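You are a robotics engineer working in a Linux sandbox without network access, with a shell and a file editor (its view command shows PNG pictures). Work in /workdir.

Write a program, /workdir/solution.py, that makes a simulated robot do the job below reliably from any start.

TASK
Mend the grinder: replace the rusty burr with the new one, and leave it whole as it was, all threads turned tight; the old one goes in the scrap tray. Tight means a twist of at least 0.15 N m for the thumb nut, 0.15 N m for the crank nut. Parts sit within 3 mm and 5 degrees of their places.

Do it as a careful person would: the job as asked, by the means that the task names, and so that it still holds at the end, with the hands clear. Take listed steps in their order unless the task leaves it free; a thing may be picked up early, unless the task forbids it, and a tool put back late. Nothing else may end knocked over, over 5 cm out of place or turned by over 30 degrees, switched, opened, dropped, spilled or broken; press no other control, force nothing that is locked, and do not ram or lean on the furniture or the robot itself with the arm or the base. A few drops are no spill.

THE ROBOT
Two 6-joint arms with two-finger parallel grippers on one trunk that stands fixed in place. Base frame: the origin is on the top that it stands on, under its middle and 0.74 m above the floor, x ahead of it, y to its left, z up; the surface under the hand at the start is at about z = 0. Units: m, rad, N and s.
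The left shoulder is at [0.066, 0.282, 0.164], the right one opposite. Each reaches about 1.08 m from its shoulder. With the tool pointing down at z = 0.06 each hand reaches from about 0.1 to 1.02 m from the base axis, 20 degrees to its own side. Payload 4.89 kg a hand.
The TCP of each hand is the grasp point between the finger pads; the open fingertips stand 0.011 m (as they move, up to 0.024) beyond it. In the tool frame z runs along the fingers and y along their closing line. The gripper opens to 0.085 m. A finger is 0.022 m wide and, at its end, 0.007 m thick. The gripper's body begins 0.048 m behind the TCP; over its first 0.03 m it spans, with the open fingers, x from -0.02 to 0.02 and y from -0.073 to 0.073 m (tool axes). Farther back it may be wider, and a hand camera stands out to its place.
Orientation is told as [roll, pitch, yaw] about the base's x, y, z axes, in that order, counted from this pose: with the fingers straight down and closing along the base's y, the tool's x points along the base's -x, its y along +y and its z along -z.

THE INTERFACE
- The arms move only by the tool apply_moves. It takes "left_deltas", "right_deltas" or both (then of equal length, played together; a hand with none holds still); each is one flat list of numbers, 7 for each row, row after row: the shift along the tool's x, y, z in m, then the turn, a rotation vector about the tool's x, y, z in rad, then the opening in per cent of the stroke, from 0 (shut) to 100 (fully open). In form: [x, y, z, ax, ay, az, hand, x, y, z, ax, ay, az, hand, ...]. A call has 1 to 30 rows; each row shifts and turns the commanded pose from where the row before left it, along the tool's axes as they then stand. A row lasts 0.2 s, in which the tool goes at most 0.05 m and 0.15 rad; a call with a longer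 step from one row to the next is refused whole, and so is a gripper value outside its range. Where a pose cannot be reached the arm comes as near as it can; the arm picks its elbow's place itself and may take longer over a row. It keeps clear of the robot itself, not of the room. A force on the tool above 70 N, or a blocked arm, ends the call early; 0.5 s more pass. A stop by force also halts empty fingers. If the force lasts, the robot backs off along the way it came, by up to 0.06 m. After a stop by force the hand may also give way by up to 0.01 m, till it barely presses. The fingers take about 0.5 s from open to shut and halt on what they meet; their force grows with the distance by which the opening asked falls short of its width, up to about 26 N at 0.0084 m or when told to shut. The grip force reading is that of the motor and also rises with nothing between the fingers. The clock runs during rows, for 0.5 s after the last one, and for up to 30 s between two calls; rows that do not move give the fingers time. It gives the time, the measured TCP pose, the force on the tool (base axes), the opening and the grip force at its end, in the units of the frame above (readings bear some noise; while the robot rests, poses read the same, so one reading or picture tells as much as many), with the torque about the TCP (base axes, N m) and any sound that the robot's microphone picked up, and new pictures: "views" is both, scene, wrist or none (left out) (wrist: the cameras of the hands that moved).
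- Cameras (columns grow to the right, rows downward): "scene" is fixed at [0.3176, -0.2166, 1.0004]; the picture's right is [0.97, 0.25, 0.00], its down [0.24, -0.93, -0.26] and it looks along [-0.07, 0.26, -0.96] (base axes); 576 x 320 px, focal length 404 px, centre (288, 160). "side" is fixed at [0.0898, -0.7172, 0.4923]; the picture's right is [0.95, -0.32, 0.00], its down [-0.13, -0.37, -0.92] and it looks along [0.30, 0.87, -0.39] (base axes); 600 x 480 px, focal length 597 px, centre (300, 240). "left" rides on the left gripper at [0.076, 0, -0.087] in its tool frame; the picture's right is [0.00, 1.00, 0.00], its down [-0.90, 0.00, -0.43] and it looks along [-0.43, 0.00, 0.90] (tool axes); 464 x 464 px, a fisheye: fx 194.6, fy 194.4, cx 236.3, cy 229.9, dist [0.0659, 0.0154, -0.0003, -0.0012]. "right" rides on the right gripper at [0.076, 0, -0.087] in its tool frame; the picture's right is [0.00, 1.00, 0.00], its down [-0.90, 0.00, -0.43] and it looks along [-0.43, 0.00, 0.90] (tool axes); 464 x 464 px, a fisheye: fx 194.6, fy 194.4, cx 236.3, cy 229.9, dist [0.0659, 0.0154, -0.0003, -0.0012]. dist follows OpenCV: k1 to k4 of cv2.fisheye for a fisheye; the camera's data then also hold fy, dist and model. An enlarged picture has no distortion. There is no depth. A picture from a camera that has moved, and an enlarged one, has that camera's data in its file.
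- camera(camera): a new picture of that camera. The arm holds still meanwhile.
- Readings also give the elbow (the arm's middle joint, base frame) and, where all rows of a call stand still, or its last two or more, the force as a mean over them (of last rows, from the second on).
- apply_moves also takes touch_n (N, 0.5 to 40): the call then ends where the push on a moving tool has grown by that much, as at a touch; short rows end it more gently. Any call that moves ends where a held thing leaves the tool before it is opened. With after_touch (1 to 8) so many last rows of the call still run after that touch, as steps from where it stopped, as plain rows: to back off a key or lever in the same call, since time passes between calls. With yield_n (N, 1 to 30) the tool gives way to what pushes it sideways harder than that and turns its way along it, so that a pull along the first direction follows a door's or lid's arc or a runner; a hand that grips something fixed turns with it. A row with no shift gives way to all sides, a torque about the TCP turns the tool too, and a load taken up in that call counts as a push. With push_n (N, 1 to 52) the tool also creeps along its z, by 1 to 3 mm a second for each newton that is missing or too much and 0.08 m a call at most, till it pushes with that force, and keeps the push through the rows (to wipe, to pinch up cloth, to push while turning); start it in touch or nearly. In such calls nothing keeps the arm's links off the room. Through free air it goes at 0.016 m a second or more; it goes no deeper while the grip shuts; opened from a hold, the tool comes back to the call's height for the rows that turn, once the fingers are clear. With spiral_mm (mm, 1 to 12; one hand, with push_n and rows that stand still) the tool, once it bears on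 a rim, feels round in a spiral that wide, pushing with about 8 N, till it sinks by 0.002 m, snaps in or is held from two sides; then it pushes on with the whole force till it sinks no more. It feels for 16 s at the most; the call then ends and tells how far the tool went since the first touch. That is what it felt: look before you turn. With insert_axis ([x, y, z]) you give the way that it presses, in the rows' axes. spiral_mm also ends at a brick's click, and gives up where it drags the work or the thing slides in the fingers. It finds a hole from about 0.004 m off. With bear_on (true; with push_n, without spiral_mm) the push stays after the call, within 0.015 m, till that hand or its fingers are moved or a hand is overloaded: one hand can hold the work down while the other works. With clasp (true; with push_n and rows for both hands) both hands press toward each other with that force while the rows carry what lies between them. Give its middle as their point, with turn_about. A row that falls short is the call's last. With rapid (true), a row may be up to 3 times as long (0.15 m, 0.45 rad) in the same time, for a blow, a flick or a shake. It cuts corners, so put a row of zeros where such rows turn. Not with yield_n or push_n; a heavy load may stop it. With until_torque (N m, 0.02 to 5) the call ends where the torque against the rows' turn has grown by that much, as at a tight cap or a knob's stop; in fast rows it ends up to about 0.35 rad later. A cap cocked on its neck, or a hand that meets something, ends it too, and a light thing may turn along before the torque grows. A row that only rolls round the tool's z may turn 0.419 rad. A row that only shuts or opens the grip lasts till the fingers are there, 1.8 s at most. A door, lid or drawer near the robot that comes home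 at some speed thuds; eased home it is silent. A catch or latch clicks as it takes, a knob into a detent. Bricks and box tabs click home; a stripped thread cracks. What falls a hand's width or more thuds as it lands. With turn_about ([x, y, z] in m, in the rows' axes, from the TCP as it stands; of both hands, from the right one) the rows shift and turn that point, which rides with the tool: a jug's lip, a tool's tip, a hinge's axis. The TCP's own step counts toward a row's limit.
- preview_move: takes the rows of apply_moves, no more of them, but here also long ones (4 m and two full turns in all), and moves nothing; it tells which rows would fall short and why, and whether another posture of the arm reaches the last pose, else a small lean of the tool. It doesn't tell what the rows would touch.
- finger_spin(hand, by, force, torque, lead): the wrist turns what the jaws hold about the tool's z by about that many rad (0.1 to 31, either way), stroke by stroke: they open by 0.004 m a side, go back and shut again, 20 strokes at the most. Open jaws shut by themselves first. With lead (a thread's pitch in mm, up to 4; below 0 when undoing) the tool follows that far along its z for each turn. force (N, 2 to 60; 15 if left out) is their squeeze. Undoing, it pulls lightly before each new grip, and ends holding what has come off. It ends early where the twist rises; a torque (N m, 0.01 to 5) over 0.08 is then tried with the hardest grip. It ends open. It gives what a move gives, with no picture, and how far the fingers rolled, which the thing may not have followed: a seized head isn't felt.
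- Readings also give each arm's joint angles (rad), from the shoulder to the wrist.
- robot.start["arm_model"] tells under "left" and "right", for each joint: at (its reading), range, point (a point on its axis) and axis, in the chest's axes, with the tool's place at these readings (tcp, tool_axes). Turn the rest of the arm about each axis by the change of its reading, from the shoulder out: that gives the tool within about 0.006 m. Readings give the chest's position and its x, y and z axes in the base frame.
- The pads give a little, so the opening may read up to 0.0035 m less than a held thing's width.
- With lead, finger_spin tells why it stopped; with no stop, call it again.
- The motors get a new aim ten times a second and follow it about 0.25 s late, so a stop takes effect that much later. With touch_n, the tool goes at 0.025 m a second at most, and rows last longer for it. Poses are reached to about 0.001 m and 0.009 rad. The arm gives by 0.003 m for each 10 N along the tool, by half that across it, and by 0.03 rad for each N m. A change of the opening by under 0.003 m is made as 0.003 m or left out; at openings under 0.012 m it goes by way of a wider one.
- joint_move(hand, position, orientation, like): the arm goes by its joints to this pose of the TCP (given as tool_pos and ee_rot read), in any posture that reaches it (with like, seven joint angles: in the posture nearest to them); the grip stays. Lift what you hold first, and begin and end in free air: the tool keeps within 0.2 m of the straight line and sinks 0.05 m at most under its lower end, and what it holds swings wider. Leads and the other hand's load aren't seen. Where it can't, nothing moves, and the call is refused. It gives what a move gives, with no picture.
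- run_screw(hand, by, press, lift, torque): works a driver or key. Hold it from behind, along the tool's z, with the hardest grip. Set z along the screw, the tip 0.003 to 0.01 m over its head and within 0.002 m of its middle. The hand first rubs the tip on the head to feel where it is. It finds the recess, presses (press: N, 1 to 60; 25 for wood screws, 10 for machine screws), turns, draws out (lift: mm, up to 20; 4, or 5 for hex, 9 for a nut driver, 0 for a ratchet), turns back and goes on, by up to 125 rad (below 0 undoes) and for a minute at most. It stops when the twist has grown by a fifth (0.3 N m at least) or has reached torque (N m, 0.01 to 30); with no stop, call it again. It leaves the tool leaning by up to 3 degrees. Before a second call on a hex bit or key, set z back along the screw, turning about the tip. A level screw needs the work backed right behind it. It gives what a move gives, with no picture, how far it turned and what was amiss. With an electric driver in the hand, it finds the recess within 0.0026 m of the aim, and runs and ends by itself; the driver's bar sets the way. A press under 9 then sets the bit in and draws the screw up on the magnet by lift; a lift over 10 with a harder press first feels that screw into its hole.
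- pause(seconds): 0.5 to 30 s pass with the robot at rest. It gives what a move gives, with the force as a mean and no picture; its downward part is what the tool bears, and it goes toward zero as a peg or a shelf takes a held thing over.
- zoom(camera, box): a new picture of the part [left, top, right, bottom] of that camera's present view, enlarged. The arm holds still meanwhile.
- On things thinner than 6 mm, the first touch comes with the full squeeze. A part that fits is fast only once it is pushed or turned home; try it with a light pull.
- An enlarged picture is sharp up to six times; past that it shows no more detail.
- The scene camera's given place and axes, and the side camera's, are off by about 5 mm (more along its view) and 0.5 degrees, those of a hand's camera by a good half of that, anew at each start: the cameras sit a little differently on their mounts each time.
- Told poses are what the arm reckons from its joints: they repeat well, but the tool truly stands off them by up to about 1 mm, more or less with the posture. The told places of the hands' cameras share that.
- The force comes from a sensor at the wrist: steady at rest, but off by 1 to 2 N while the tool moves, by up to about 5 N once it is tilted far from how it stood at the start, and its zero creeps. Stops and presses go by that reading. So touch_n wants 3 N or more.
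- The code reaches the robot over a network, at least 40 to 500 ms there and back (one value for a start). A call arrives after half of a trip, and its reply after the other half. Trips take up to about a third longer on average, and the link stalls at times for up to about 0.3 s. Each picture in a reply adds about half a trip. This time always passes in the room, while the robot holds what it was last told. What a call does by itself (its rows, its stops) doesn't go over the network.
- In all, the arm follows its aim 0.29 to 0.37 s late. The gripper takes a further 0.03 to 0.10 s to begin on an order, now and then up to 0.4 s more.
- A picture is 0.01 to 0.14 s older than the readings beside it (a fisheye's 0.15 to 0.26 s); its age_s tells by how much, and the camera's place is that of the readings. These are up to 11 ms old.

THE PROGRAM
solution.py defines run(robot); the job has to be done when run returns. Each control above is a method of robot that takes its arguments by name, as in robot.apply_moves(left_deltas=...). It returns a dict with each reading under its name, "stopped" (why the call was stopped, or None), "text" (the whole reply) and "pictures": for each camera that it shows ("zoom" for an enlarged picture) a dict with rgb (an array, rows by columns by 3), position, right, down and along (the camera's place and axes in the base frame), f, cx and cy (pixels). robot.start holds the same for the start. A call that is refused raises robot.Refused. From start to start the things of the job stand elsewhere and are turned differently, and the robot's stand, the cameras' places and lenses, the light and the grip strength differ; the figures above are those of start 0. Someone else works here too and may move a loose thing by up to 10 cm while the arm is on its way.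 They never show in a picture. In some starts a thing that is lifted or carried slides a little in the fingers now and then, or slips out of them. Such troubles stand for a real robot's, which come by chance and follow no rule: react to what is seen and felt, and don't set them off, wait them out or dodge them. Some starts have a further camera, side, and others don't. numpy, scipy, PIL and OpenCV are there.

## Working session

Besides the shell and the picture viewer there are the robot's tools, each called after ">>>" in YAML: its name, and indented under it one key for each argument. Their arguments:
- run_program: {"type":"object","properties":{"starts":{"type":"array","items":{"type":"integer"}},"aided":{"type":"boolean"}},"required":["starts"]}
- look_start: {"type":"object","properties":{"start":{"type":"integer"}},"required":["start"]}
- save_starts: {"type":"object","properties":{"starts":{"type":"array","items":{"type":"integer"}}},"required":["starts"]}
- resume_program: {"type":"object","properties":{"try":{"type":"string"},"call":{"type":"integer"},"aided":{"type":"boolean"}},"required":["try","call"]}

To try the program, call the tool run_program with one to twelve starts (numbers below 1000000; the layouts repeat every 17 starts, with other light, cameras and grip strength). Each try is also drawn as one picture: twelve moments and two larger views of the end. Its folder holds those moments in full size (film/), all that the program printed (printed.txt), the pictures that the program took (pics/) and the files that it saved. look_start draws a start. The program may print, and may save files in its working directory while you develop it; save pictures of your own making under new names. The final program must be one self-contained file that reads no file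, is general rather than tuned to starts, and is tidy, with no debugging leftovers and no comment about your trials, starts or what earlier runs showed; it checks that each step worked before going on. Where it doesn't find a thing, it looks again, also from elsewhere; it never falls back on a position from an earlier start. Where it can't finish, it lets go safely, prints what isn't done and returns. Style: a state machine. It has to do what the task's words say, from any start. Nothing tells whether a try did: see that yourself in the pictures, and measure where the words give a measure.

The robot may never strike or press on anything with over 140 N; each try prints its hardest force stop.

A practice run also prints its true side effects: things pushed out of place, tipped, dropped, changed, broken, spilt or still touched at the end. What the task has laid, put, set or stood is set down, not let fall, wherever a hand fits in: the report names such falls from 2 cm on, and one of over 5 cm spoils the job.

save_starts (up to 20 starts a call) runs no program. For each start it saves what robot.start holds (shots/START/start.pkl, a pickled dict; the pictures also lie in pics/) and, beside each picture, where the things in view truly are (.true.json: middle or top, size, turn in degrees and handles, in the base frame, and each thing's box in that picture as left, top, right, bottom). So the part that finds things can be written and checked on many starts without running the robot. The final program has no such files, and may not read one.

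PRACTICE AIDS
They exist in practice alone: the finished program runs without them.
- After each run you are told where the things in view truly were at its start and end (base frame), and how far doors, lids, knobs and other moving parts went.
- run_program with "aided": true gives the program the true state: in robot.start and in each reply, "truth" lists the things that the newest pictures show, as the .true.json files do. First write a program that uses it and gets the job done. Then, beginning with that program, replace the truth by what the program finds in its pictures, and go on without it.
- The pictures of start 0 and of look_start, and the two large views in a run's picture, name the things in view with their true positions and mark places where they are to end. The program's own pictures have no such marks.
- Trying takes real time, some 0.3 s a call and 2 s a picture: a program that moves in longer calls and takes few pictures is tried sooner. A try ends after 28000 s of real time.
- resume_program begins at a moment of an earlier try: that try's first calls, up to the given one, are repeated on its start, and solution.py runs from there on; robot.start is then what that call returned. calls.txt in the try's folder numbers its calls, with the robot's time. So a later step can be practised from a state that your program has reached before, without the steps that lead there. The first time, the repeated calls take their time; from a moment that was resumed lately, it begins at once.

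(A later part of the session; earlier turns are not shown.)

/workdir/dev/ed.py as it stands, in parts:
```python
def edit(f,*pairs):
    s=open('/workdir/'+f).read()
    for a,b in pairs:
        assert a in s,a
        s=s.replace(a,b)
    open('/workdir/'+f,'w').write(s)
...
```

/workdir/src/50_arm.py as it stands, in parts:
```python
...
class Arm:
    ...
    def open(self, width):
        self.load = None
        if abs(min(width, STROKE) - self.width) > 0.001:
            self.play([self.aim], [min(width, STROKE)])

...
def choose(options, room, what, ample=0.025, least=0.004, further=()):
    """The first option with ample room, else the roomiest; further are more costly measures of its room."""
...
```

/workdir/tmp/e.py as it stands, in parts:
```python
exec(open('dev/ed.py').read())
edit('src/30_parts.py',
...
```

```bash
cd /workdir; cat src/65_hands.py
```

```text
# ---------------------------------------------------------------- handling

SPOTS = [vec(x, y, 0) for x in np.arange(0.1, 0.61, 0.025) for y in np.arange(-0.4, 0.41, 0.025)]
KNOB_LEAN, KNOB_YAWS = -1.13, -0.96 + 0.17 * vec(0, -1, 1, -2, 2, -3, 3, -4, 4, -5, -6, -7)
CRANK_NUT_STROKE, THUMB_NUT_STROKE = 5.6, 1.24
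BACK_TURN, KNOB_PUSH = 0.6, 0.42
NUDGE = 0.05
SEATING_TWIST, TIGHT, STOP_TWIST = 0.08, 0.15, 0.34


class Hands:
    """Plans and makes the moves that handle the parts."""

    def __init__(self, scene, arms, eyes):
        self.scene, self.poses, self.eyes = scene, scene.poses, eyes
        self.arms = self.left, self.right = arms
        self.sectors = {}

    # planning

    def hand_at(self, part, pose, grasp, span):
        """The tool's pose for a grasp, raised if the fingertips would meet what the part lies on."""
        tool = pose @ grasp
        if part in self.scene.mounted:
            return tool
        lowest = min(lowest_fingertip(tool, span) - 0.001, lowest_fingertip(tool, span + FINGER_PLAY) - 0.002)
        return tool.shifted(UP * max(0.0, part.foot(pose) - lowest))

    def sector(self, arm, nut_):
        """The widest range of yaws in which the hand has room on a mounted nut: (middle, span).

        At a thumb nut the fingers have to close roughly along the hopper's rim.
        """
        seat = self.scene.seat(nut_)
        if nut_ is CRANK_NUT:
            return arm.neutral_yaw(seat.p), CRANK_NUT_STROKE * (arm is self.left)
        key = arm, nut_, *np.round(seat.p, 2)
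        if key not in self.sectors:
            below = set(self.poses) - {SPINDLE, LEAFLET}
            runs = [[0.0]]
            for side in (math.pi, 0):
                yaws = around(seat.yaw + side, THUMB_NUT_STROKE / 2, 17)
                groups = itertools.groupby(yaws, lambda yaw: arm.room([on_nut(nut_, seat, yaw)], 0.035, below) > 0.005)
                runs += [list(run) for free, run in groups if free]
            run = max(runs, key=len)
            self.sectors[key] = (run[0] + run[-1]) / 2, run[-1] - run[0]
        return self.sectors[key]

    def pick_room(self, arm, part, pose, grasp, span):
        tool = self.hand_at(part, pose, grasp, span)
        if math.dist(tool.p, (pose @ grasp).p) > 0.005:
            return -1.0
        return arm.room([tool, tool.backed(0.04), tool.shifted(UP * 0.03)], span + FINGER_PLAY, [part])

    def work_room(self, arm, part, grasp, pose):
        """The clearance for a hand that puts a part on or takes it off at that pose; for a nut, by the stroke."""
        if part in NUTS:
            return 0.021 * self.sector(arm, part)[1]
        way = self.scene.entry(part) + 0.02 if self.scene.hangs(part, pose) else 0.04
        tools = [(pose @ grasp).shifted(UP * z) for z in np.linspace(0, way, 3)]
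        return arm.room(tools, part.width + 0.012, [part, TRAY, *self.scene.mounted])

    def destinations(self, part):
        if part is OLD_BURR:
            floor = at_height(self.poses[TRAY].p, TRAY_FLOOR)
            return [part.lying(rotation(UP * yaw), floor) for yaw in turns(TURN, 16)]
        seat = self.scene.seat(part)
        if part is CRANK:
            return [nearest_twin(seat, Pose.upright(seat.p, KNOB_YAWS[0]), TURN / 4)]
        return [seat.spun(yaw) for yaw in turns(TURN, 4 if part is NEW_BURR else 1)]

    def plan(self, part, pose, destinations, ample=0.025):
        """The arm and grasp with room to take the part at that pose and to bring it to one of the destinations."""
        def room(option):
            arm, grasp = option
            if self.scene.hangs(part, pose):
                taking = self.work_room(arm, part, grasp, pose)
            else:
                taking = self.pick_room(arm, part, pose, grasp, part.width)
            if taking < 0 or not destinations:
                return taking
            return min(taking, max(self.work_room(arm, part, grasp, place) for place in destinations))

        options = [(arm, grasp) for arm in (self.arms[::-1] if part is OLD_BURR else self.arms)
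                   for grasp in sorted(usual_grasps(part), key=lambda grasp: arm.effort(pose @ grasp))]
        return choose(options, room, f'way to grip the {part.name}', ample)

    def free_place(self, arm, part, grasp, span, axes):
        """A pose on the table with those axes, at any yaw, where the hand can leave the part and take it again."""
        start = self.poses[part].apply(part.middle)
        outward = 1 if arm is self.left else -1
        attitudes = [part.lying(rotation(UP * 0.52 * step) @ axes, np.zeros(3))
                     for step in (0, 1, -1, 2, -2, 3, -3, 4, -4, 6)]
        onward = onward_grasps(part, axes)
        if axes[2, 2] < 0.9 and not onward:
            raise NoRoom(f'the {part.name} cannot be stood up from lying so')
        berths = {NEW_BURR: 0.07, **dict.fromkeys(self.scene.fallen, BERTH)}

        def remoteness(spot):
            return flat_distance(spot, start) - 0.2 * np.clip(outward * (spot - start)[1], -0.1, 0.1)

        def for_part(pose):
            spheres = placed(part.spheres, pose)
            return min(self.scene.room(spheres, [part]) - 0.015, gap(spheres, FIXTURES) - 0.07,
                       *(gap(spheres, self.scene.spheres(other)) - berths[other] for other in set(berths) - {part}))

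        def for_hand(pose):
            tool = (pose @ grasp).shifted(UP * 0.004)
            way = [tool, tool.backed(0.05)] + [tool.shifted(UP * z) for z in (0.08, 0.16, 0.24)]
            return arm.room(way, span + 0.03, [part]) - 0.01

        def for_righting(pose):
            rolled = [pose.shifted(0.012 * side * np.cross(UP, pose.axis)) for side in (1, -1)]
            return max(min(self.pick_room(taker, part, place, way, part.handle[-1]) for place in rolled)
                       for way in onward for taker in self.arms)

        def for_fitting(pose):
            try:
                self.plan(part, pose, self.destinations(part), 0.006)
            except NoRoom:
                return -1.0
            return 1.0

        places = (attitude.shifted(spot) for spot in sorted(SPOTS, key=remoteness) for attitude in attitudes)
        return choose(places, for_part, f'free place for the {part.name}', 0.018,
                      further=(for_hand, for_righting if onward else for_fitting))

    # picking up and setting down

    def approach(self, arm, part, grasp, span, look=True):
        """Hover by the part, measure it again, and bring the open fingers round it."""
        arm.open(span + FINGER_PLAY)
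        tool = self.hand_at(part, self.poses[part], grasp, span)
        try:
            arm.travel(choose((tool.backed(back) for back in (0.04, 0.055, 0.07, 0.09, 0.12)), arm.room_to_pass,
                              f'way to the {part.name}', ample=ROUTE_MARGIN, least=0.0))
        except NoRoom:
            arm.refused += [tool] * (part not in self.scene.mounted)
            raise
        if look:
            self.eyes.sight(arm, part)
            tool = self.hand_at(part, self.poses[part], grasp, span)
        arm.reach(tool.backed(0.024 if part in BURRS else 0.016))
        if not arm.feel(tool, step=0.004, force=6):
            arm.reach(tool)
        elif math.dist(arm.pose.p, tool.p) < 0.003:
            arm.move(arm.aim.backed(0.002))
        else:
            raise Trouble(f'the fingers met something at the {part.name}')

    def lift(self, arm, part):
        """Lift the gripped part, warily while it is on the spindle or on its stud."""
        way = 0.0
        if part in self.scene.mounted:
            way = max(0.0, self.scene.seat(part).p[2] + self.scene.entry(part) - self.poses[part].p[2]) + 0.004
        arm.take(part)
        start = arm.aim
        if way and arm.feel(start.shifted(UP * way), step=0.004, force=9):
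            arm.check_load()
            raise Trouble(f'the {part.name} does not come free')
        arm.move(start.shifted(UP * (way + 0.016)), 0.012)

    def pick(self, arm, part, grasp, span, look=True):
        self.approach(arm, part, grasp, span, look)
        arm.grip(part, span)
        self.lift(arm, part)

    def lower(self, arm, pose, step):
        """Lower the load toward a pose till it bears; returns how far above that pose it has stopped."""
        arm.feel(arm.carrying_to(pose.shifted(-UP * 0.002)), step, force=5)
        arm.check_load()
        return self.poses[arm.load].p[2] - pose.p[2]

    def let_go(self, arm, part):
        """Open, draw back, and see how the part stands; one that lies on its side may roll, and is looked for later."""
        arm.open(arm.span + 0.014)
        arm.move(arm.aim.backed(0.045), 0.015)
        if self.poses[part].tilt < 0.7:
            self.eyes.sight(arm, part, LOOSE)

    def set_down(self, arm, pose):
        part = arm.load
        above = arm.carrying_to(pose.shifted(UP * (0.03 if self.scene.over(TRAY, pose.p) else 0.018)))
        try:
            arm.travel(above)
        except NoRoom:
            arm.refused.append(arm.carrying_to(pose))
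            raise
        self.eyes.measure_load(arm)
        arm.reach(arm.carrying_to(pose.shifted(UP * 0.007)))
        if self.lower(arm, pose, 0.001) > 0.0045:
            self.eyes.measure_load(arm)
            if self.poses[part].p[2] - pose.p[2] > 0.006:
                self.poses[Thing('obstacle', None, part.spheres)] = pose
                raise Trouble(f'the {part.name} met something before it stood')
        self.poses[part] = pose
        self.let_go(arm, part)
        seen = self.poses[part]
        if pose.tilt < 0.02 and seen.tilt < 0.1 and part is not CRANK:
            self.poses[part] = Pose.upright(at_height(seen.p, pose.p[2]), seen.yaw)

    def lay_down(self, arm):
        """As a last resort: straight down till the load bears, and let go."""
        try:
            arm.feel(Pose(at_height(arm.aim.p, 0.02), arm.aim.R), step=0.005, force=6)
            arm.open(arm.span + 0.014)
            arm.move(arm.aim.backed(0.06))
        except Trouble as trouble:
            print(f'Letting go: {trouble}')

    def park(self, arm):
        """Set the load down on a free patch of the table, lying as it is held."""
        axes = nearest_rest(arm.load, self.poses[arm.load])
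        self.set_down(arm, self.free_place(arm, arm.load, arm.hold.inverse(), arm.span, axes))

    def stand_up(self, part):
        """Bring a part that lies badly to a free patch: upright if one grasp can do that, else on its side."""
        pose = self.poses[part]
        for span, grasps in all_grasps(part, pose):
            options = ((arm, grasp, axes) for grasp, axes in grasps for arm in self.arms
                       if self.pick_room(arm, part, pose, grasp, span) > 0.003)
            for arm, grasp, axes in itertools.islice(options, 6):
                try:
                    place = self.free_place(arm, part, grasp, span, axes)
                except NoRoom:
                    continue
                self.pick(arm, part, grasp, span)
                return self.set_down(arm, place)
        raise NoRoom(f'there is no way to take up the {part.name}')

    def ways_out(self, part):
        """The directions in which a part can slide, those toward the most room first."""
        def room_after(shift, keep_off=0.0):
            moved = self.scene.spheres(part) + np.append(shift, 0)
            return min(self.scene.room(moved, [part]), gap(moved, FIXTURES) - keep_off, gap_to_chairs(moved) - keep_off)

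        least = min(room_after(np.zeros(3)), 0.004) - 0.002
        ways = [way for way in map(heading, self.poses[BOX].yaw + turns(TURN, 24))
                if all(room_after(way * NUDGE * share) >= least for share in (0.3, 0.6, 1))]
        return sorted(ways, key=lambda way: -room_after(way * NUDGE, 0.05))

    def pushes(self, part):
        """Runs of tool poses in which shut fingers push a part toward more room."""
        spheres, pose = self.scene.spheres(part), self.poses[part]
        target = pose.apply(part.core if part is CRANK else part.middle) - UP * 0.004
        for way in self.ways_out(part):
            for aside, pitch, yaw in itertools.product((0, 0.006, -0.006), (0, 0.45, -0.45, 0.9), turns(TURN, 8)):
                tool = tool_pose(target + aside * np.cross(UP, way), bearing(way) + yaw, pitch).backed(fingertip(0))
                tool = tool.shifted(UP * max(0.0, part.foot(pose) + 0.003 - lowest_fingertip(tool, 0)))
                while gap(placed(finger_spheres(0), tool), spheres) < 0.006:
                    tool = tool.shifted(-0.002 * way)
                yield [tool.backed(0.07), tool.backed(0.035), tool, tool.shifted(way * (NUDGE + 0.006))]

    def drags(self, part):
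        """Runs of tool poses in which shut fingers bear on a part from above and draw it toward more room."""
        target = self.poses[part].apply(part.core if part is CRANK else part.middle)
        tools = []
        for lean, side, yaw in itertools.product((0.1, 0.25, 0.45, 0.7), turns(TURN, 8), turns(TURN, 16)):
            tool = Pose(target, rotation(heading(side) * lean) @ tool_axes(yaw)).backed(fingertip(0))
            tool = tool.shifted(UP * (target[2] + 0.003 - lowest_fingertip(tool, 0)))
            if any(arm.room([tool], 0.0, [part]) > 0.004 for arm in self.arms):
                tools.append(tool)
        for way, tool in itertools.product(self.ways_out(part), tools):
            over = tool.shifted(UP * 0.025)
            yield [over.backed(0.06), over, tool, tool.shifted(way * NUDGE)]

    def start_run(self, part, runs):
        """Choose an arm and a run to slide a part with, and go to its beginning with the fingers shut."""
        def room(option):
            arm, run = option
            return min(arm.room(run[:2], 0.0), arm.room(glide(*run[1:3], 0.012) + glide(*run[2:], 0.02), 0.0, [part]))

        arm, run = choose(((arm, run) for run in runs for arm in self.arms), room, f'way to slide the {part.name}', 0.008)
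        arm.open(0.0)
        arm.travel(run[0])
        return arm, run

    def push(self, part):
        """Push a part that cannot be gripped a little way over the table."""
        arm, (*_, behind, end) = self.start_run(part, self.pushes(part))
        if arm.feel(behind, step=0.005, force=6):
            raise Trouble(f'the fingers met something at the {part.name}')
        arm.feel(end, step=0.004, force=10)
        self.poses[part] = self.poses[part].shifted(0.9 * at_height(arm.aim.p - behind.p, 0))
        arm.move(arm.aim.shifted(0.006 * unit(behind.p - end.p)))
        arm.feel(arm.aim.backed(0.07), step=0.005, force=10)

    def drag(self, part):
        """Draw a part out of a corner in which the fingers cannot get behind it."""
        arm, (_, over, on, end) = self.start_run(part, self.drags(part))
        if arm.feel(over, step=0.005, force=6) or not arm.feel(on.shifted(-UP * 0.006)):
            raise Trouble(f'the fingers do not come to bear on the {part.name}')
        arm.wipe(end.p - on.p)
        self.poses[part] = self.poses[part].shifted(end.p - on.p)
        arm.rise(0.02, 0.005)
        arm.feel(arm.aim.backed(0.06), step=0.005, force=10)

    def insert(self, arm, seat, entry):
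        """Lower the load onto its seat from that height above it, feeling for the way if it catches."""
        part = arm.load
        arm.travel(arm.carrying_to(seat.shifted(UP * (entry + 0.022))))
        self.eyes.measure_load(arm)
        arm.reach(arm.carrying_to(seat.shifted(UP * (entry + 0.005))))
        twist = 0.015 if part is HOPPER else 0.05
        targets = [seat, seat]
        for size in (1, 2):
            targets += [seat.spun(side * size * twist) for side in (1, -1) if part not in NUTS]
            targets += [seat.shifted(0.001 * size * heading(turn)) for turn in turns(TURN, 6)]
        unloaded, nudge = arm.force(), np.zeros(3)
        for attempt, target in enumerate(targets):
            if attempt:
                arm.rise(0.003)
                if attempt % 4 == 1:
                    self.eyes.measure_load(arm)
                arm.reach(arm.carrying_to(target.shifted(nudge + UP * (self.poses[part].p[2] - seat.p[2]))))
                push = at_height(arm.force() - unloaded, 0)
                if np.linalg.norm(push) > 2.5:
                    nudge = nudge + 0.0015 * unit(push)
                    arm.move(arm.aim.shifted(0.0015 * unit(push)))
            if self.lower(arm, target.shifted(nudge), 0.002) < 0.0018:
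                self.scene.mounted.add(part)
                return
        raise Trouble(f'the {part.name} does not go onto its seat')

    def come_away(self, arm):
        """Get clear of things after a trouble. A load that is still in the fingers, and free, stays there."""
        part = arm.load
        if part and arm.holds():
            if self.scene.hangs(part, self.poses[part]):
                self.scene.mounted.add(part)
            try:
                return self.lift(arm, part)
            except Trouble:
                self.scene.mounted.add(part)
        arm.open(max(arm.width, arm.reading('opening') + 0.012))
        if arm.room([arm.aim], working=False) < ROUTE_MARGIN:
            arm.feel(arm.aim.backed(0.06), step=0.005, force=12)

    # the crank as a handle on the spindle

    def swing_crank(self, yaw):
        """Turn the crank to point that way, by its nut and only the way that tightens it."""
        angle = (self.poses[CRANK].yaw - yaw) % TURN
        count = math.ceil(angle / CRANK_NUT_STROKE)
        self.approach_nut(self.left, CRANK_NUT, angle / count / 2)
        for stroke in range(count):
            if stroke:
                self.left.roll(angle / count)
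            self.left.grip(CRANK_NUT)
            self.left.roll(-angle / count, rate=0.25)
            self.left.open(CRANK_NUT.width + 0.01)
        self.left.rise(0.045)
        self.eyes.locate_crank(self.left)

    def knob_pose(self, yaw):
        return tool_pose(at_height(self.poses[SPINDLE].p + heading(yaw) * 0.088, 0.216), yaw + math.pi, KNOB_LEAN)

    def knob_room(self, yaw):
        """The clearance for the right hand at the knob, while the left one is at the crank nut."""
        pose = self.knob_pose(yaw)
        self.left.station = on_nut(CRANK_NUT, self.scene.seat(CRANK_NUT), self.sector(self.left, CRANK_NUT)[0])
        room = self.right.room([pose, pose.backed(0.06)], 0.045, [CRANK])
        self.left.station = HOMES['left']
        return room

    def knob_yaw(self):
        return choose(KNOB_YAWS, self.knob_room, 'way to hold the knob', ample=0.02)

    def knob_in_reach(self):
        yaw = self.poses[CRANK].yaw
        return abs(wrap(yaw - self.knob_yaw())) < 0.25 and self.knob_room(yaw) > 0.002

    def hold_knob(self):
        """The right fingers go round the knob, so that the spindle cannot turn."""
        pose = self.knob_pose(self.poses[CRANK].yaw)
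        self.right.open(0.05)
        self.right.travel(pose.backed(0.06))
        self.right.move(pose.backed(0.03))
        if self.right.feel(pose, step=0.005, force=8):
            raise Trouble('the right fingers met something at the knob')
        self.right.open(0.027)
        self.right.station = pose

    def free_knob(self):
        self.right.open(0.05)
        self.right.move(self.right.aim.backed(0.06), 0.015)
        self.right.station = HOMES['right']

    # threads

    def approach_nut(self, arm, nut_, turn):
        """Bring the open fingers round a mounted nut, turned that far from the middle of their stroke."""
        cocked = self.poses[nut_].tilt > 0.1
        pose = self.poses[nut_] = Pose.upright(self.poses[nut_].apply(nut_.middle) - nut_.middle)
        first = turn if nut_ is CRANK_NUT else 0.0
        grasp = pose.inverse() @ on_nut(nut_, pose, self.sector(arm, nut_)[0] + first)
        self.approach(arm, nut_, grasp, nut_.width, look=not cocked)
        if first != turn:
            arm.roll(turn, width=nut_.width + 0.008)

    def nut_height(self, nut_):
        return self.scene.seat(nut_).p[2] + PITCH * np.clip(THREAD_TURNS - self.scene.turns[nut_], 0, THREAD_TURNS)

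    def stroke(self, arm, nut_, angle, **stops):
        """Grip the nut and turn it anticlockwise, following its thread; returns how far, and whether it resisted."""
        start, before = arm.aim, self.nut_height(nut_)
        self.scene.turns[nut_] -= angle / TURN
        rise = self.nut_height(nut_) - before
        if stops:
            arm.grip(nut_)
            arm.rest()
        arm.span = nut_.width
        resisted = arm.roll(angle, rise, width=None if stops else 0.0, **stops) is not None
        done = wrap(tool_yaw(arm.aim) - tool_yaw(start) - angle / 2) + angle / 2
        self.scene.turns[nut_] += (angle - done) / TURN
        self.poses[nut_] = Pose.upright(at_height(self.poses[nut_].p, self.nut_height(nut_)))
        arm.check_grip(nut_)
        return done, resisted

    def turn_back(self, arm, nut_, angle):
        arm.roll_open(-angle, self.nut_height(nut_) + GRIP_HEIGHTS[nut_], nut_.width + 0.008)

    def comes_free(self, arm):
        """Pull lightly on the gripped nut; if the thread still holds it, go back."""
        start, before = arm.aim, arm.force()[2]
        for rise, limit in ((0.003, 3.0), (0.007, 2.0)):
            arm.move(start.shifted(UP * rise), 0.001)
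            if before - arm.force()[2] > limit:
                arm.move(start, 0.002)
                return False
        return True

    def unscrew(self, arm, nut_):
        """Turn a nut off stroke by stroke, and lift it away."""
        _, span = self.sector(arm, nut_)
        self.approach_nut(arm, nut_, -span / 2)
        due = -0.3
        while self.scene.turns[nut_] > -7:
            done, _ = self.stroke(arm, nut_, span)
            if self.scene.turns[nut_] <= due:
                if self.comes_free(arm):
                    self.scene.turns[nut_] = 0.0
                    self.poses[nut_] = Pose.upright(arm.pose.p - UP * GRIP_HEIGHTS[nut_])
                    self.lift(arm, nut_)
                    return arm.roll(-span / 2) if nut_ in THUMB_NUTS else None
                due = self.scene.turns[nut_] - 0.7
            self.turn_back(arm, nut_, done)
        raise Trouble(f'the {nut_.name} does not come off')

    def start_nut(self, arm, seat):
        """Put the held nut onto the start of its thread, and take a fresh grip for the first stroke."""
        nut_ = arm.load
        middle, span = self.sector(arm, nut_)
        yaw = middle + span / 2 * (nut_ is CRANK_NUT)
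        held = Pose.upright(seat.p + UP * PITCH * THREAD_TURNS, self.poses[nut_].yaw)
        self.insert(arm, held.spun(yaw - tool_yaw(arm.aim)), 0.006)
        arm.load, self.scene.turns[nut_] = None, 0.0
        if nut_ in THUMB_NUTS:
            self.turn_back(arm, nut_, -span / 2)

    def run_down(self, arm, nut_):
        """Turn a nut briskly till it is near its seat."""
        _, span = self.sector(arm, nut_)
        while (to_go := (THREAD_TURNS - 0.2 - self.scene.turns[nut_]) * TURN) > 0.1:
            done, resisted = self.stroke(arm, nut_, -min(span, to_go), until_torque=STOP_TWIST)
            self.turn_back(arm, nut_, done)
            if resisted:
                break

    def wring(self, arm, nut_, enough=math.inf):
        """A slow tightening stroke, in which the fingers may slip; returns the greatest twist that the nut bore."""
        if self.scene.turns[nut_] > THREAD_TURNS + 3:
            raise Trouble(f'the {nut_.name} does not grow tight')
        angle = min(self.sector(arm, nut_)[1], 0.7)
        unloaded, count, twists = arm.twist(), math.ceil(angle / 0.09), []
        while len(twists) < count and max(twists, default=0.0) < enough:
            self.stroke(arm, nut_, -angle / count)
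            twists.append(arm.reading('torque')[2] - unloaded)
        self.turn_back(arm, nut_, -angle * len(twists) / count)
        return max(twists)

    def centre_crank(self, arm):
        """On its way down the crank nut drags the spindle to one end of the crank's play.

        So ease the nut off its seat, hold it, and push the knob to the other end; slow wringing then leaves it midway.
        """
        twist = 0.0
        while twist < SEATING_TWIST:
            twist = self.wring(arm, CRANK_NUT, SEATING_TWIST)
        yaws = self.poses[CRANK].yaw + np.linspace(0, KNOB_PUSH, 28)
        arc = [self.right.aim, *map(self.knob_pose, itertools.takewhile(lambda yaw: self.knob_room(yaw) > 0.015, yaws))]
        self.right.follow(arc)
        self.turn_back(arm, CRANK_NUT, BACK_TURN)
        self.stroke(arm, CRANK_NUT, BACK_TURN)
        self.right.follow(arc[::-1])
        self.turn_back(arm, CRANK_NUT, 0.0)

    def tighten(self, arm, nut_):
        """Wring a nut till it is tight in several grips running; it may settle between them."""
        twists = [0.0]
        while min(twists[-3:]) < 1.3 * TIGHT and min(twists[-10:]) < TIGHT:
            twists.append(self.wring(arm, nut_))
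        self.scene.turns[nut_] = THREAD_TURNS
```

```bash
cd /workdir; python3 - <<'E'
exec(open('dev/ed.py').read())
edit('src/65_hands.py',
("""        arm, run = choose(((arm, run) for run in runs for arm in self.arms), room, f'way to slide the {part.name}', 0.008)
""","""        options = ((arm, run) for run in runs for arm in self.arms)
        arm, run = choose(options, room, f'way to slide the {part.name}', 0.008)
"""))
E
awk 'length>120' src/*.py
dev/build.sh 999 dev/x_res318.py
(OMP_NUM_THREADS=1 python3 dev/dry.py 0,1,2,3,4,5,6,7,8 > tmp/dry_a.txt 2>&1 &) ; OMP_NUM_THREADS=1 python3 dev/dry.py 9,10,11,12,13,14,15,16 > tmp/dry_b.txt 2>&1; sleep 12; cut -c1-200 tmp/dry_a.txt tmp/dry_b.txt | tail -40
```

```text
2613 solution.py
  calls 947 rows 4166 troubles 0 7s [('l', 'f', np.float64(0.85)), ('r', 'f', np.float64(1.24)), ('l', 's', np.float64(1.24))]
start 4
The grinder is mended.
  calls 941 rows 4029 troubles 0 8s [('l', 'f', np.float64(0.46)), ('r', 'f', np.float64(1.24)), ('l', 's', np.float64(1.24))]
start 5
The grinder is mended.
  calls 943 rows 4064 troubles 0 7s [('l', 'f', np.float64(0.62)), ('r', 'f', np.float64(1.24)), ('l', 's', np.float64(1.24))]
start 6
The grinder is mended.
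  calls 940 rows 3974 troubles 0 6s [('l', 'f', np.float64(1.01)), ('r', 'f', np.float64(1.24)), ('l', 's', np.float64(1.24))]
start 7
The grinder is mended.
  calls 946 rows 4098 troubles 0 7s [('l', 'f', np.float64(0.54)), ('r', 'f', np.float64(1.24)), ('l', 's', np.float64(1.24))]
start 8
The grinder is mended.
  calls 1465 rows 4211 troubles 0 9s [('l', 'f', np.float64(1.24)), ('l', 's', np.float64(0.31)), ('r', 's', np.float64(0.31))]
start 9
The grinder is mended.
  calls 948 rows 4170 troubles 0 10s [('l', 'f', np.float64(0.7)), ('r', 'f', np.float64(1.24)), ('l', 's', np.float64(1.24))]
start 10
The grinder is mended.
  calls 944 rows 4060 troubles 0 7s [('l', 'f', np.float64(0.46)), ('r', 'f', np.float64(1.24)), ('l', 's', np.float64(1.24))]
start 11
The grinder is mended.
  calls 935 rows 3944 troubles 0 7s [('l', 'f', np.float64(1.24)), ('l', 's', np.float64(1.24))]
start 12
The grinder is mended.
  calls 944 rows 4042 troubles 0 7s [('l', 'f', np.float64(0.54)), ('r', 'f', np.float64(1.24)), ('l', 's', np.float64(1.24))]
start 13
The grinder is mended.
  calls 934 rows 3903 troubles 0 7s [('l', 'f', np.float64(1.24)), ('l', 's', np.float64(1.24))]
start 14
The grinder is mended.
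  calls 943 rows 4039 troubles 0 7s [('l', 'f', np.float64(0.54)), ('r', 'f', np.float64(1.24)), ('l', 's', np.float64(1.24)), ('r', 's', 0.0)]
start 15
The grinder is mended.
  calls 944 rows 4052 troubles 0 7s [('l', 'f', np.float64(0.39)), ('r', 'f', np.float64(1.24)), ('l', 's', np.float64(1.24))]
start 16
The grinder is mended.
  calls 942 rows 4025 troubles 0 7s [('l', 'f', np.float64(0.46)), ('r', 'f', np.float64(1.24)), ('l', 's', np.float64(1.24))]
```

```bash
cd /workdir; grep -c mended tmp/dry_a.txt tmp/dry_b.txt; grep -h troubles tmp/dry_?.txt | awk '{print $6}' | sort | uniq -c
```

```text
tmp/dry_a.txt:9
tmp/dry_b.txt:8
     17 0
```

>>> resume_program:
  try: "038_start318"
  call: 312
  aided: true

```text
start 318: the program ran to its end; ended at 1133 s after 210 calls; force stops 0; side effects: none; picture: runs/041_start318/film.png
truly, at the start (base frame, m): grinder box middle [0.211, 0.129, 0.053], turned -73.0 degrees; grounds box middle [0.187, 0.122, 0.035], turned -73.0 degrees; grinder spindle middle [0.21, 0.129, 0.137], turned -118.0 degrees; burr middle [0.381, 0.359, 0.025], turned -91.0 degrees; grinder hopper middle [0.211, 0.129, 0.133], turned -28.0 degrees; grinder crank middle [0.19, 0.091, 0.207], turned -118.0 degrees; thumb nut middle [0.138, 0.168, 0.101], turned -73.0 degrees; thumb nut middle [0.283, 0.091, 0.101], turned -73.0 degrees; crank nut middle [0.21, 0.129, 0.205], turned -118.0 degrees; rusty burr middle [0.211, 0.129, 0.107], turned -118.0 degrees; grinder scrap top [0.333, -0.091, 0.004], turned -104.0 degrees; grinder leaflet middle [0.624, 0.127, 0.133], turned -96.0 degrees
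truly, at the end (base frame, m): grinder box middle [0.209, 0.131, 0.053], turned -73.0 degrees; grounds box middle [0.186, 0.123, 0.035], turned -73.0 degrees; grinder spindle middle [0.209, 0.131, 0.137], turned -52.0 degrees; burr middle [0.381, 0.359, 0.025], turned -91.0 degrees; grinder hopper middle [0.209, 0.131, 0.133], turned -28.0 degrees; grinder crank middle [0.417, 0.088, 0.012], turned -114.0 degrees; thumb nut middle [0.118, 0.12, 0.007], turned -113.0 degrees; thumb nut middle [0.282, 0.092, 0.101], turned -73.0 degrees; crank nut middle [0.393, 0.226, 0.007], turned 17.0 degrees; rusty burr middle [0.209, 0.131, 0.107], turned -52.0 degrees; grinder scrap top [0.333, -0.091, 0.004], turned -104.0 degrees; grinder leaflet middle [0.624, 0.127, 0.133], turned -96.0 degrees; scrap tray middle [0.333, -0.091, 0.013], turned -104.0 degrees; spares board middle [0.351, 0.359, 0.013], turned -80.0 degrees
recovered State.UNDO_THUMB_NUT 169
```

```bash
cd /workdir; cut -c1-170 runs/041*/log.txt | grep -v "suspects.*\[\]$" | head -60; cat runs/041*/printed.txt
```

```text
[10 632s] scan spares board [0.349 0.357] 10; box [0.208 0.13 ] 150; scrap tray [ 0.334 -0.088] 75; leaflet [0.53  0.132] -6;
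[10 632s] ===== 0 RECOVER first thumb nut
[15 647s] box m=0.78 [209.3 130.4   0.4] yaw 152.0 tilt 0.0 d=[0.8 0.9 0.4] | T [0.209, 0.131, 0.053] -73.0 0
[15 647s] ===== 1 SEARCH first thumb nut
[21 656s] resolve first thumb nut m=0.43 [137.2 169.4  95. ] yaw -0.0 tilt 2.9  | T [0.282, 0.092, 0.101] -73.0 0
[24 662s] suspects [0.1375 0.1705] ['[0.124 0.102 0.012] 0.53', '[0.126 0.127 0.1  ] 0.48', '[0.123 0.184 0.013] 0.48']
[31 683s] resolve first thumb nut m=0.33 [125.1 106.3  37.4] yaw 90.2 tilt 120.3  | T [0.114, 0.124, 0.01] -117.0 39
[37 694s] resolve first thumb nut m=0.40 [119.5 110.8  11.6] yaw -160.7 tilt 91.4  | T [0.114, 0.124, 0.01] -117.0 39
[43 704s] resolve first thumb nut m=0.43 [125.8 181.5  25.7] yaw 14.8 tilt 90.3  | T [0.114, 0.124, 0.01] -117.0 39
[49 714s] resolve first thumb nut m=0.38 [182.4 130.1 134.6] yaw 150.8 tilt 107.1  | T [0.282, 0.092, 0.101] -73.0 0
[52 720s] suspects [0.08 0.12] ['[0.133 0.106 0.012] 0.64', '[0.124 0.109 0.012] 0.59', '[0.135 0.123 0.013] 0.54']
[55 729s] suspects [0.24 0.12] ['[0.22  0.117 0.134] 0.50', '[0.275 0.098 0.13 ] 0.47', '[0.192 0.142 0.1  ] 0.45']
[58 739s] suspects [0.08 0.28] ['[0.125 0.189 0.012] 0.52']
[61 744s] suspects [0.24 0.28] ['[0.252 0.218 0.017] 0.54', '[0.245 0.236 0.098] 0.46', '[0.247 0.228 0.095] 0.45']
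[61 744s]    cpu 8
[67 762s] resolve first thumb nut m=0.43 [125.1 106.1  47.6] yaw 112.6 tilt 100.6  | T [0.114, 0.124, 0.01] -117.0 39
[74 779s] resolve first thumb nut m=0.44 [251.8 220.3  10. ] yaw 16.8 tilt 90.6  | T [0.282, 0.092, 0.101] -73.0 0
[81 796s] resolve first thumb nut m=0.34 [124.9 118.4  11.2] yaw 0.1 tilt 175.3  | T [0.114, 0.124, 0.01] -117.0 39
[87 806s] resolve first thumb nut m=0.34 [212.7 127.8 147. ] yaw 0.2 tilt 169.8  | T [0.282, 0.092, 0.101] -73.0 0
[93 816s] resolve first thumb nut m=0.39 [124.6 179.5  10.8] yaw 106.9 tilt 78.0  | T [0.114, 0.124, 0.01] -117.0 39
[99 828s] resolve first thumb nut m=0.91 [281.6  92.2 100.9] yaw -0.5 tilt 1.0  | T [0.282, 0.092, 0.101] -73.0 0
[105 844s] suspects [ 0.24 -0.04] ['[ 0.309 -0.027  0.013] 0.42']
[114 869s] suspects [0.4  0.28] ['[0.351 0.202 0.02 ] 0.56']
[132 920s] resolve first thumb nut m=0.55 [351.3 199.8   8.5] yaw -0.6 tilt 3.5  | T [0.282, 0.092, 0.101] -73.0 0
[139 937s] resolve first thumb nut m=0.81 [113.7 124.1  10.9] yaw -107.3 tilt 39.5  | T [0.114, 0.124, 0.01] -117.0 39
[139 937s] ===== 2 STAND_UP first thumb nut
[139 937s] ===== 3 MAKE_ROOM first thumb nut
[139 937s]    cpu 8
[144 966s]    STOP/SOUND stopped in row 29 (left hand): the force on the tool changed by as muc []
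[148 978s] ===== 4 SEARCH first thumb nut
[154 986s] resolve first thumb nut m=0.13 [ 81.3 151.5  12.1] yaw -65.1 tilt 73.4  | T [0.118, 0.12, 0.007] -113.0 0
[160 996s] resolve first thumb nut m=0.37 [137.6 169.8  95.2] yaw 147.9 tilt 3.9  | T [0.118, 0.12, 0.007] -113.0 0
[163 1003s] suspects [0.0696 0.1475] ['[0.12  0.119 0.009] 0.67', '[0.119 0.114 0.012] 0.64', '[0.119 0.119 0.007] 0.59']
[169 1021s] resolve first thumb nut m=0.71 [118.4 119.8   6.9] yaw -0.1 tilt 0.8  | T [0.118, 0.12, 0.007] -113.0 0
[175 1033s] resolve crank nut m=0.73 [351.3 199.7   6.8] yaw 0.3 tilt 0.8 d=[ 0.3 -0.4 -0.2] | T [0.351, 0.2, 0.007] 17.0 0
[178 1050s]    STOP/SOUND stopped in row 24 (left hand): the force on the tool changed by as muc []
[182 1061s] drag True [0.3937 0.2262 0.0071]
[182 1061s] ===== 5 SEARCH crank nut
[188 1068s] resolve crank nut m=0.71 [393.4 225.3   6.7] yaw 0.7 tilt 0.4  | T [0.393, 0.226, 0.007] 17.0 0
[194 1077s] resolve crank m=0.86 [379.   98.7  19.7] yaw -105.8 tilt 3.0 d=[-0.  -0.3 -1.2] | T [0.379, 0.099, 0.02] -106.0 3
[194 1077s]    cpu 28
[197 1115s]    STOP/SOUND stopped in row 18 (left hand): the force on the tool changed by as muc []
[201 1126s] drag True [0.4277 0.0875 0.0209]
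[201 1126s] ===== 6 SEARCH crank
[207 1133s] resolve crank m=0.68 [418.   87.2  12.9] yaw -113.5 tilt 90.4  | T [0.417, 0.088, 0.012] -114.0 91
recovered State.UNDO_THUMB_NUT 169
```

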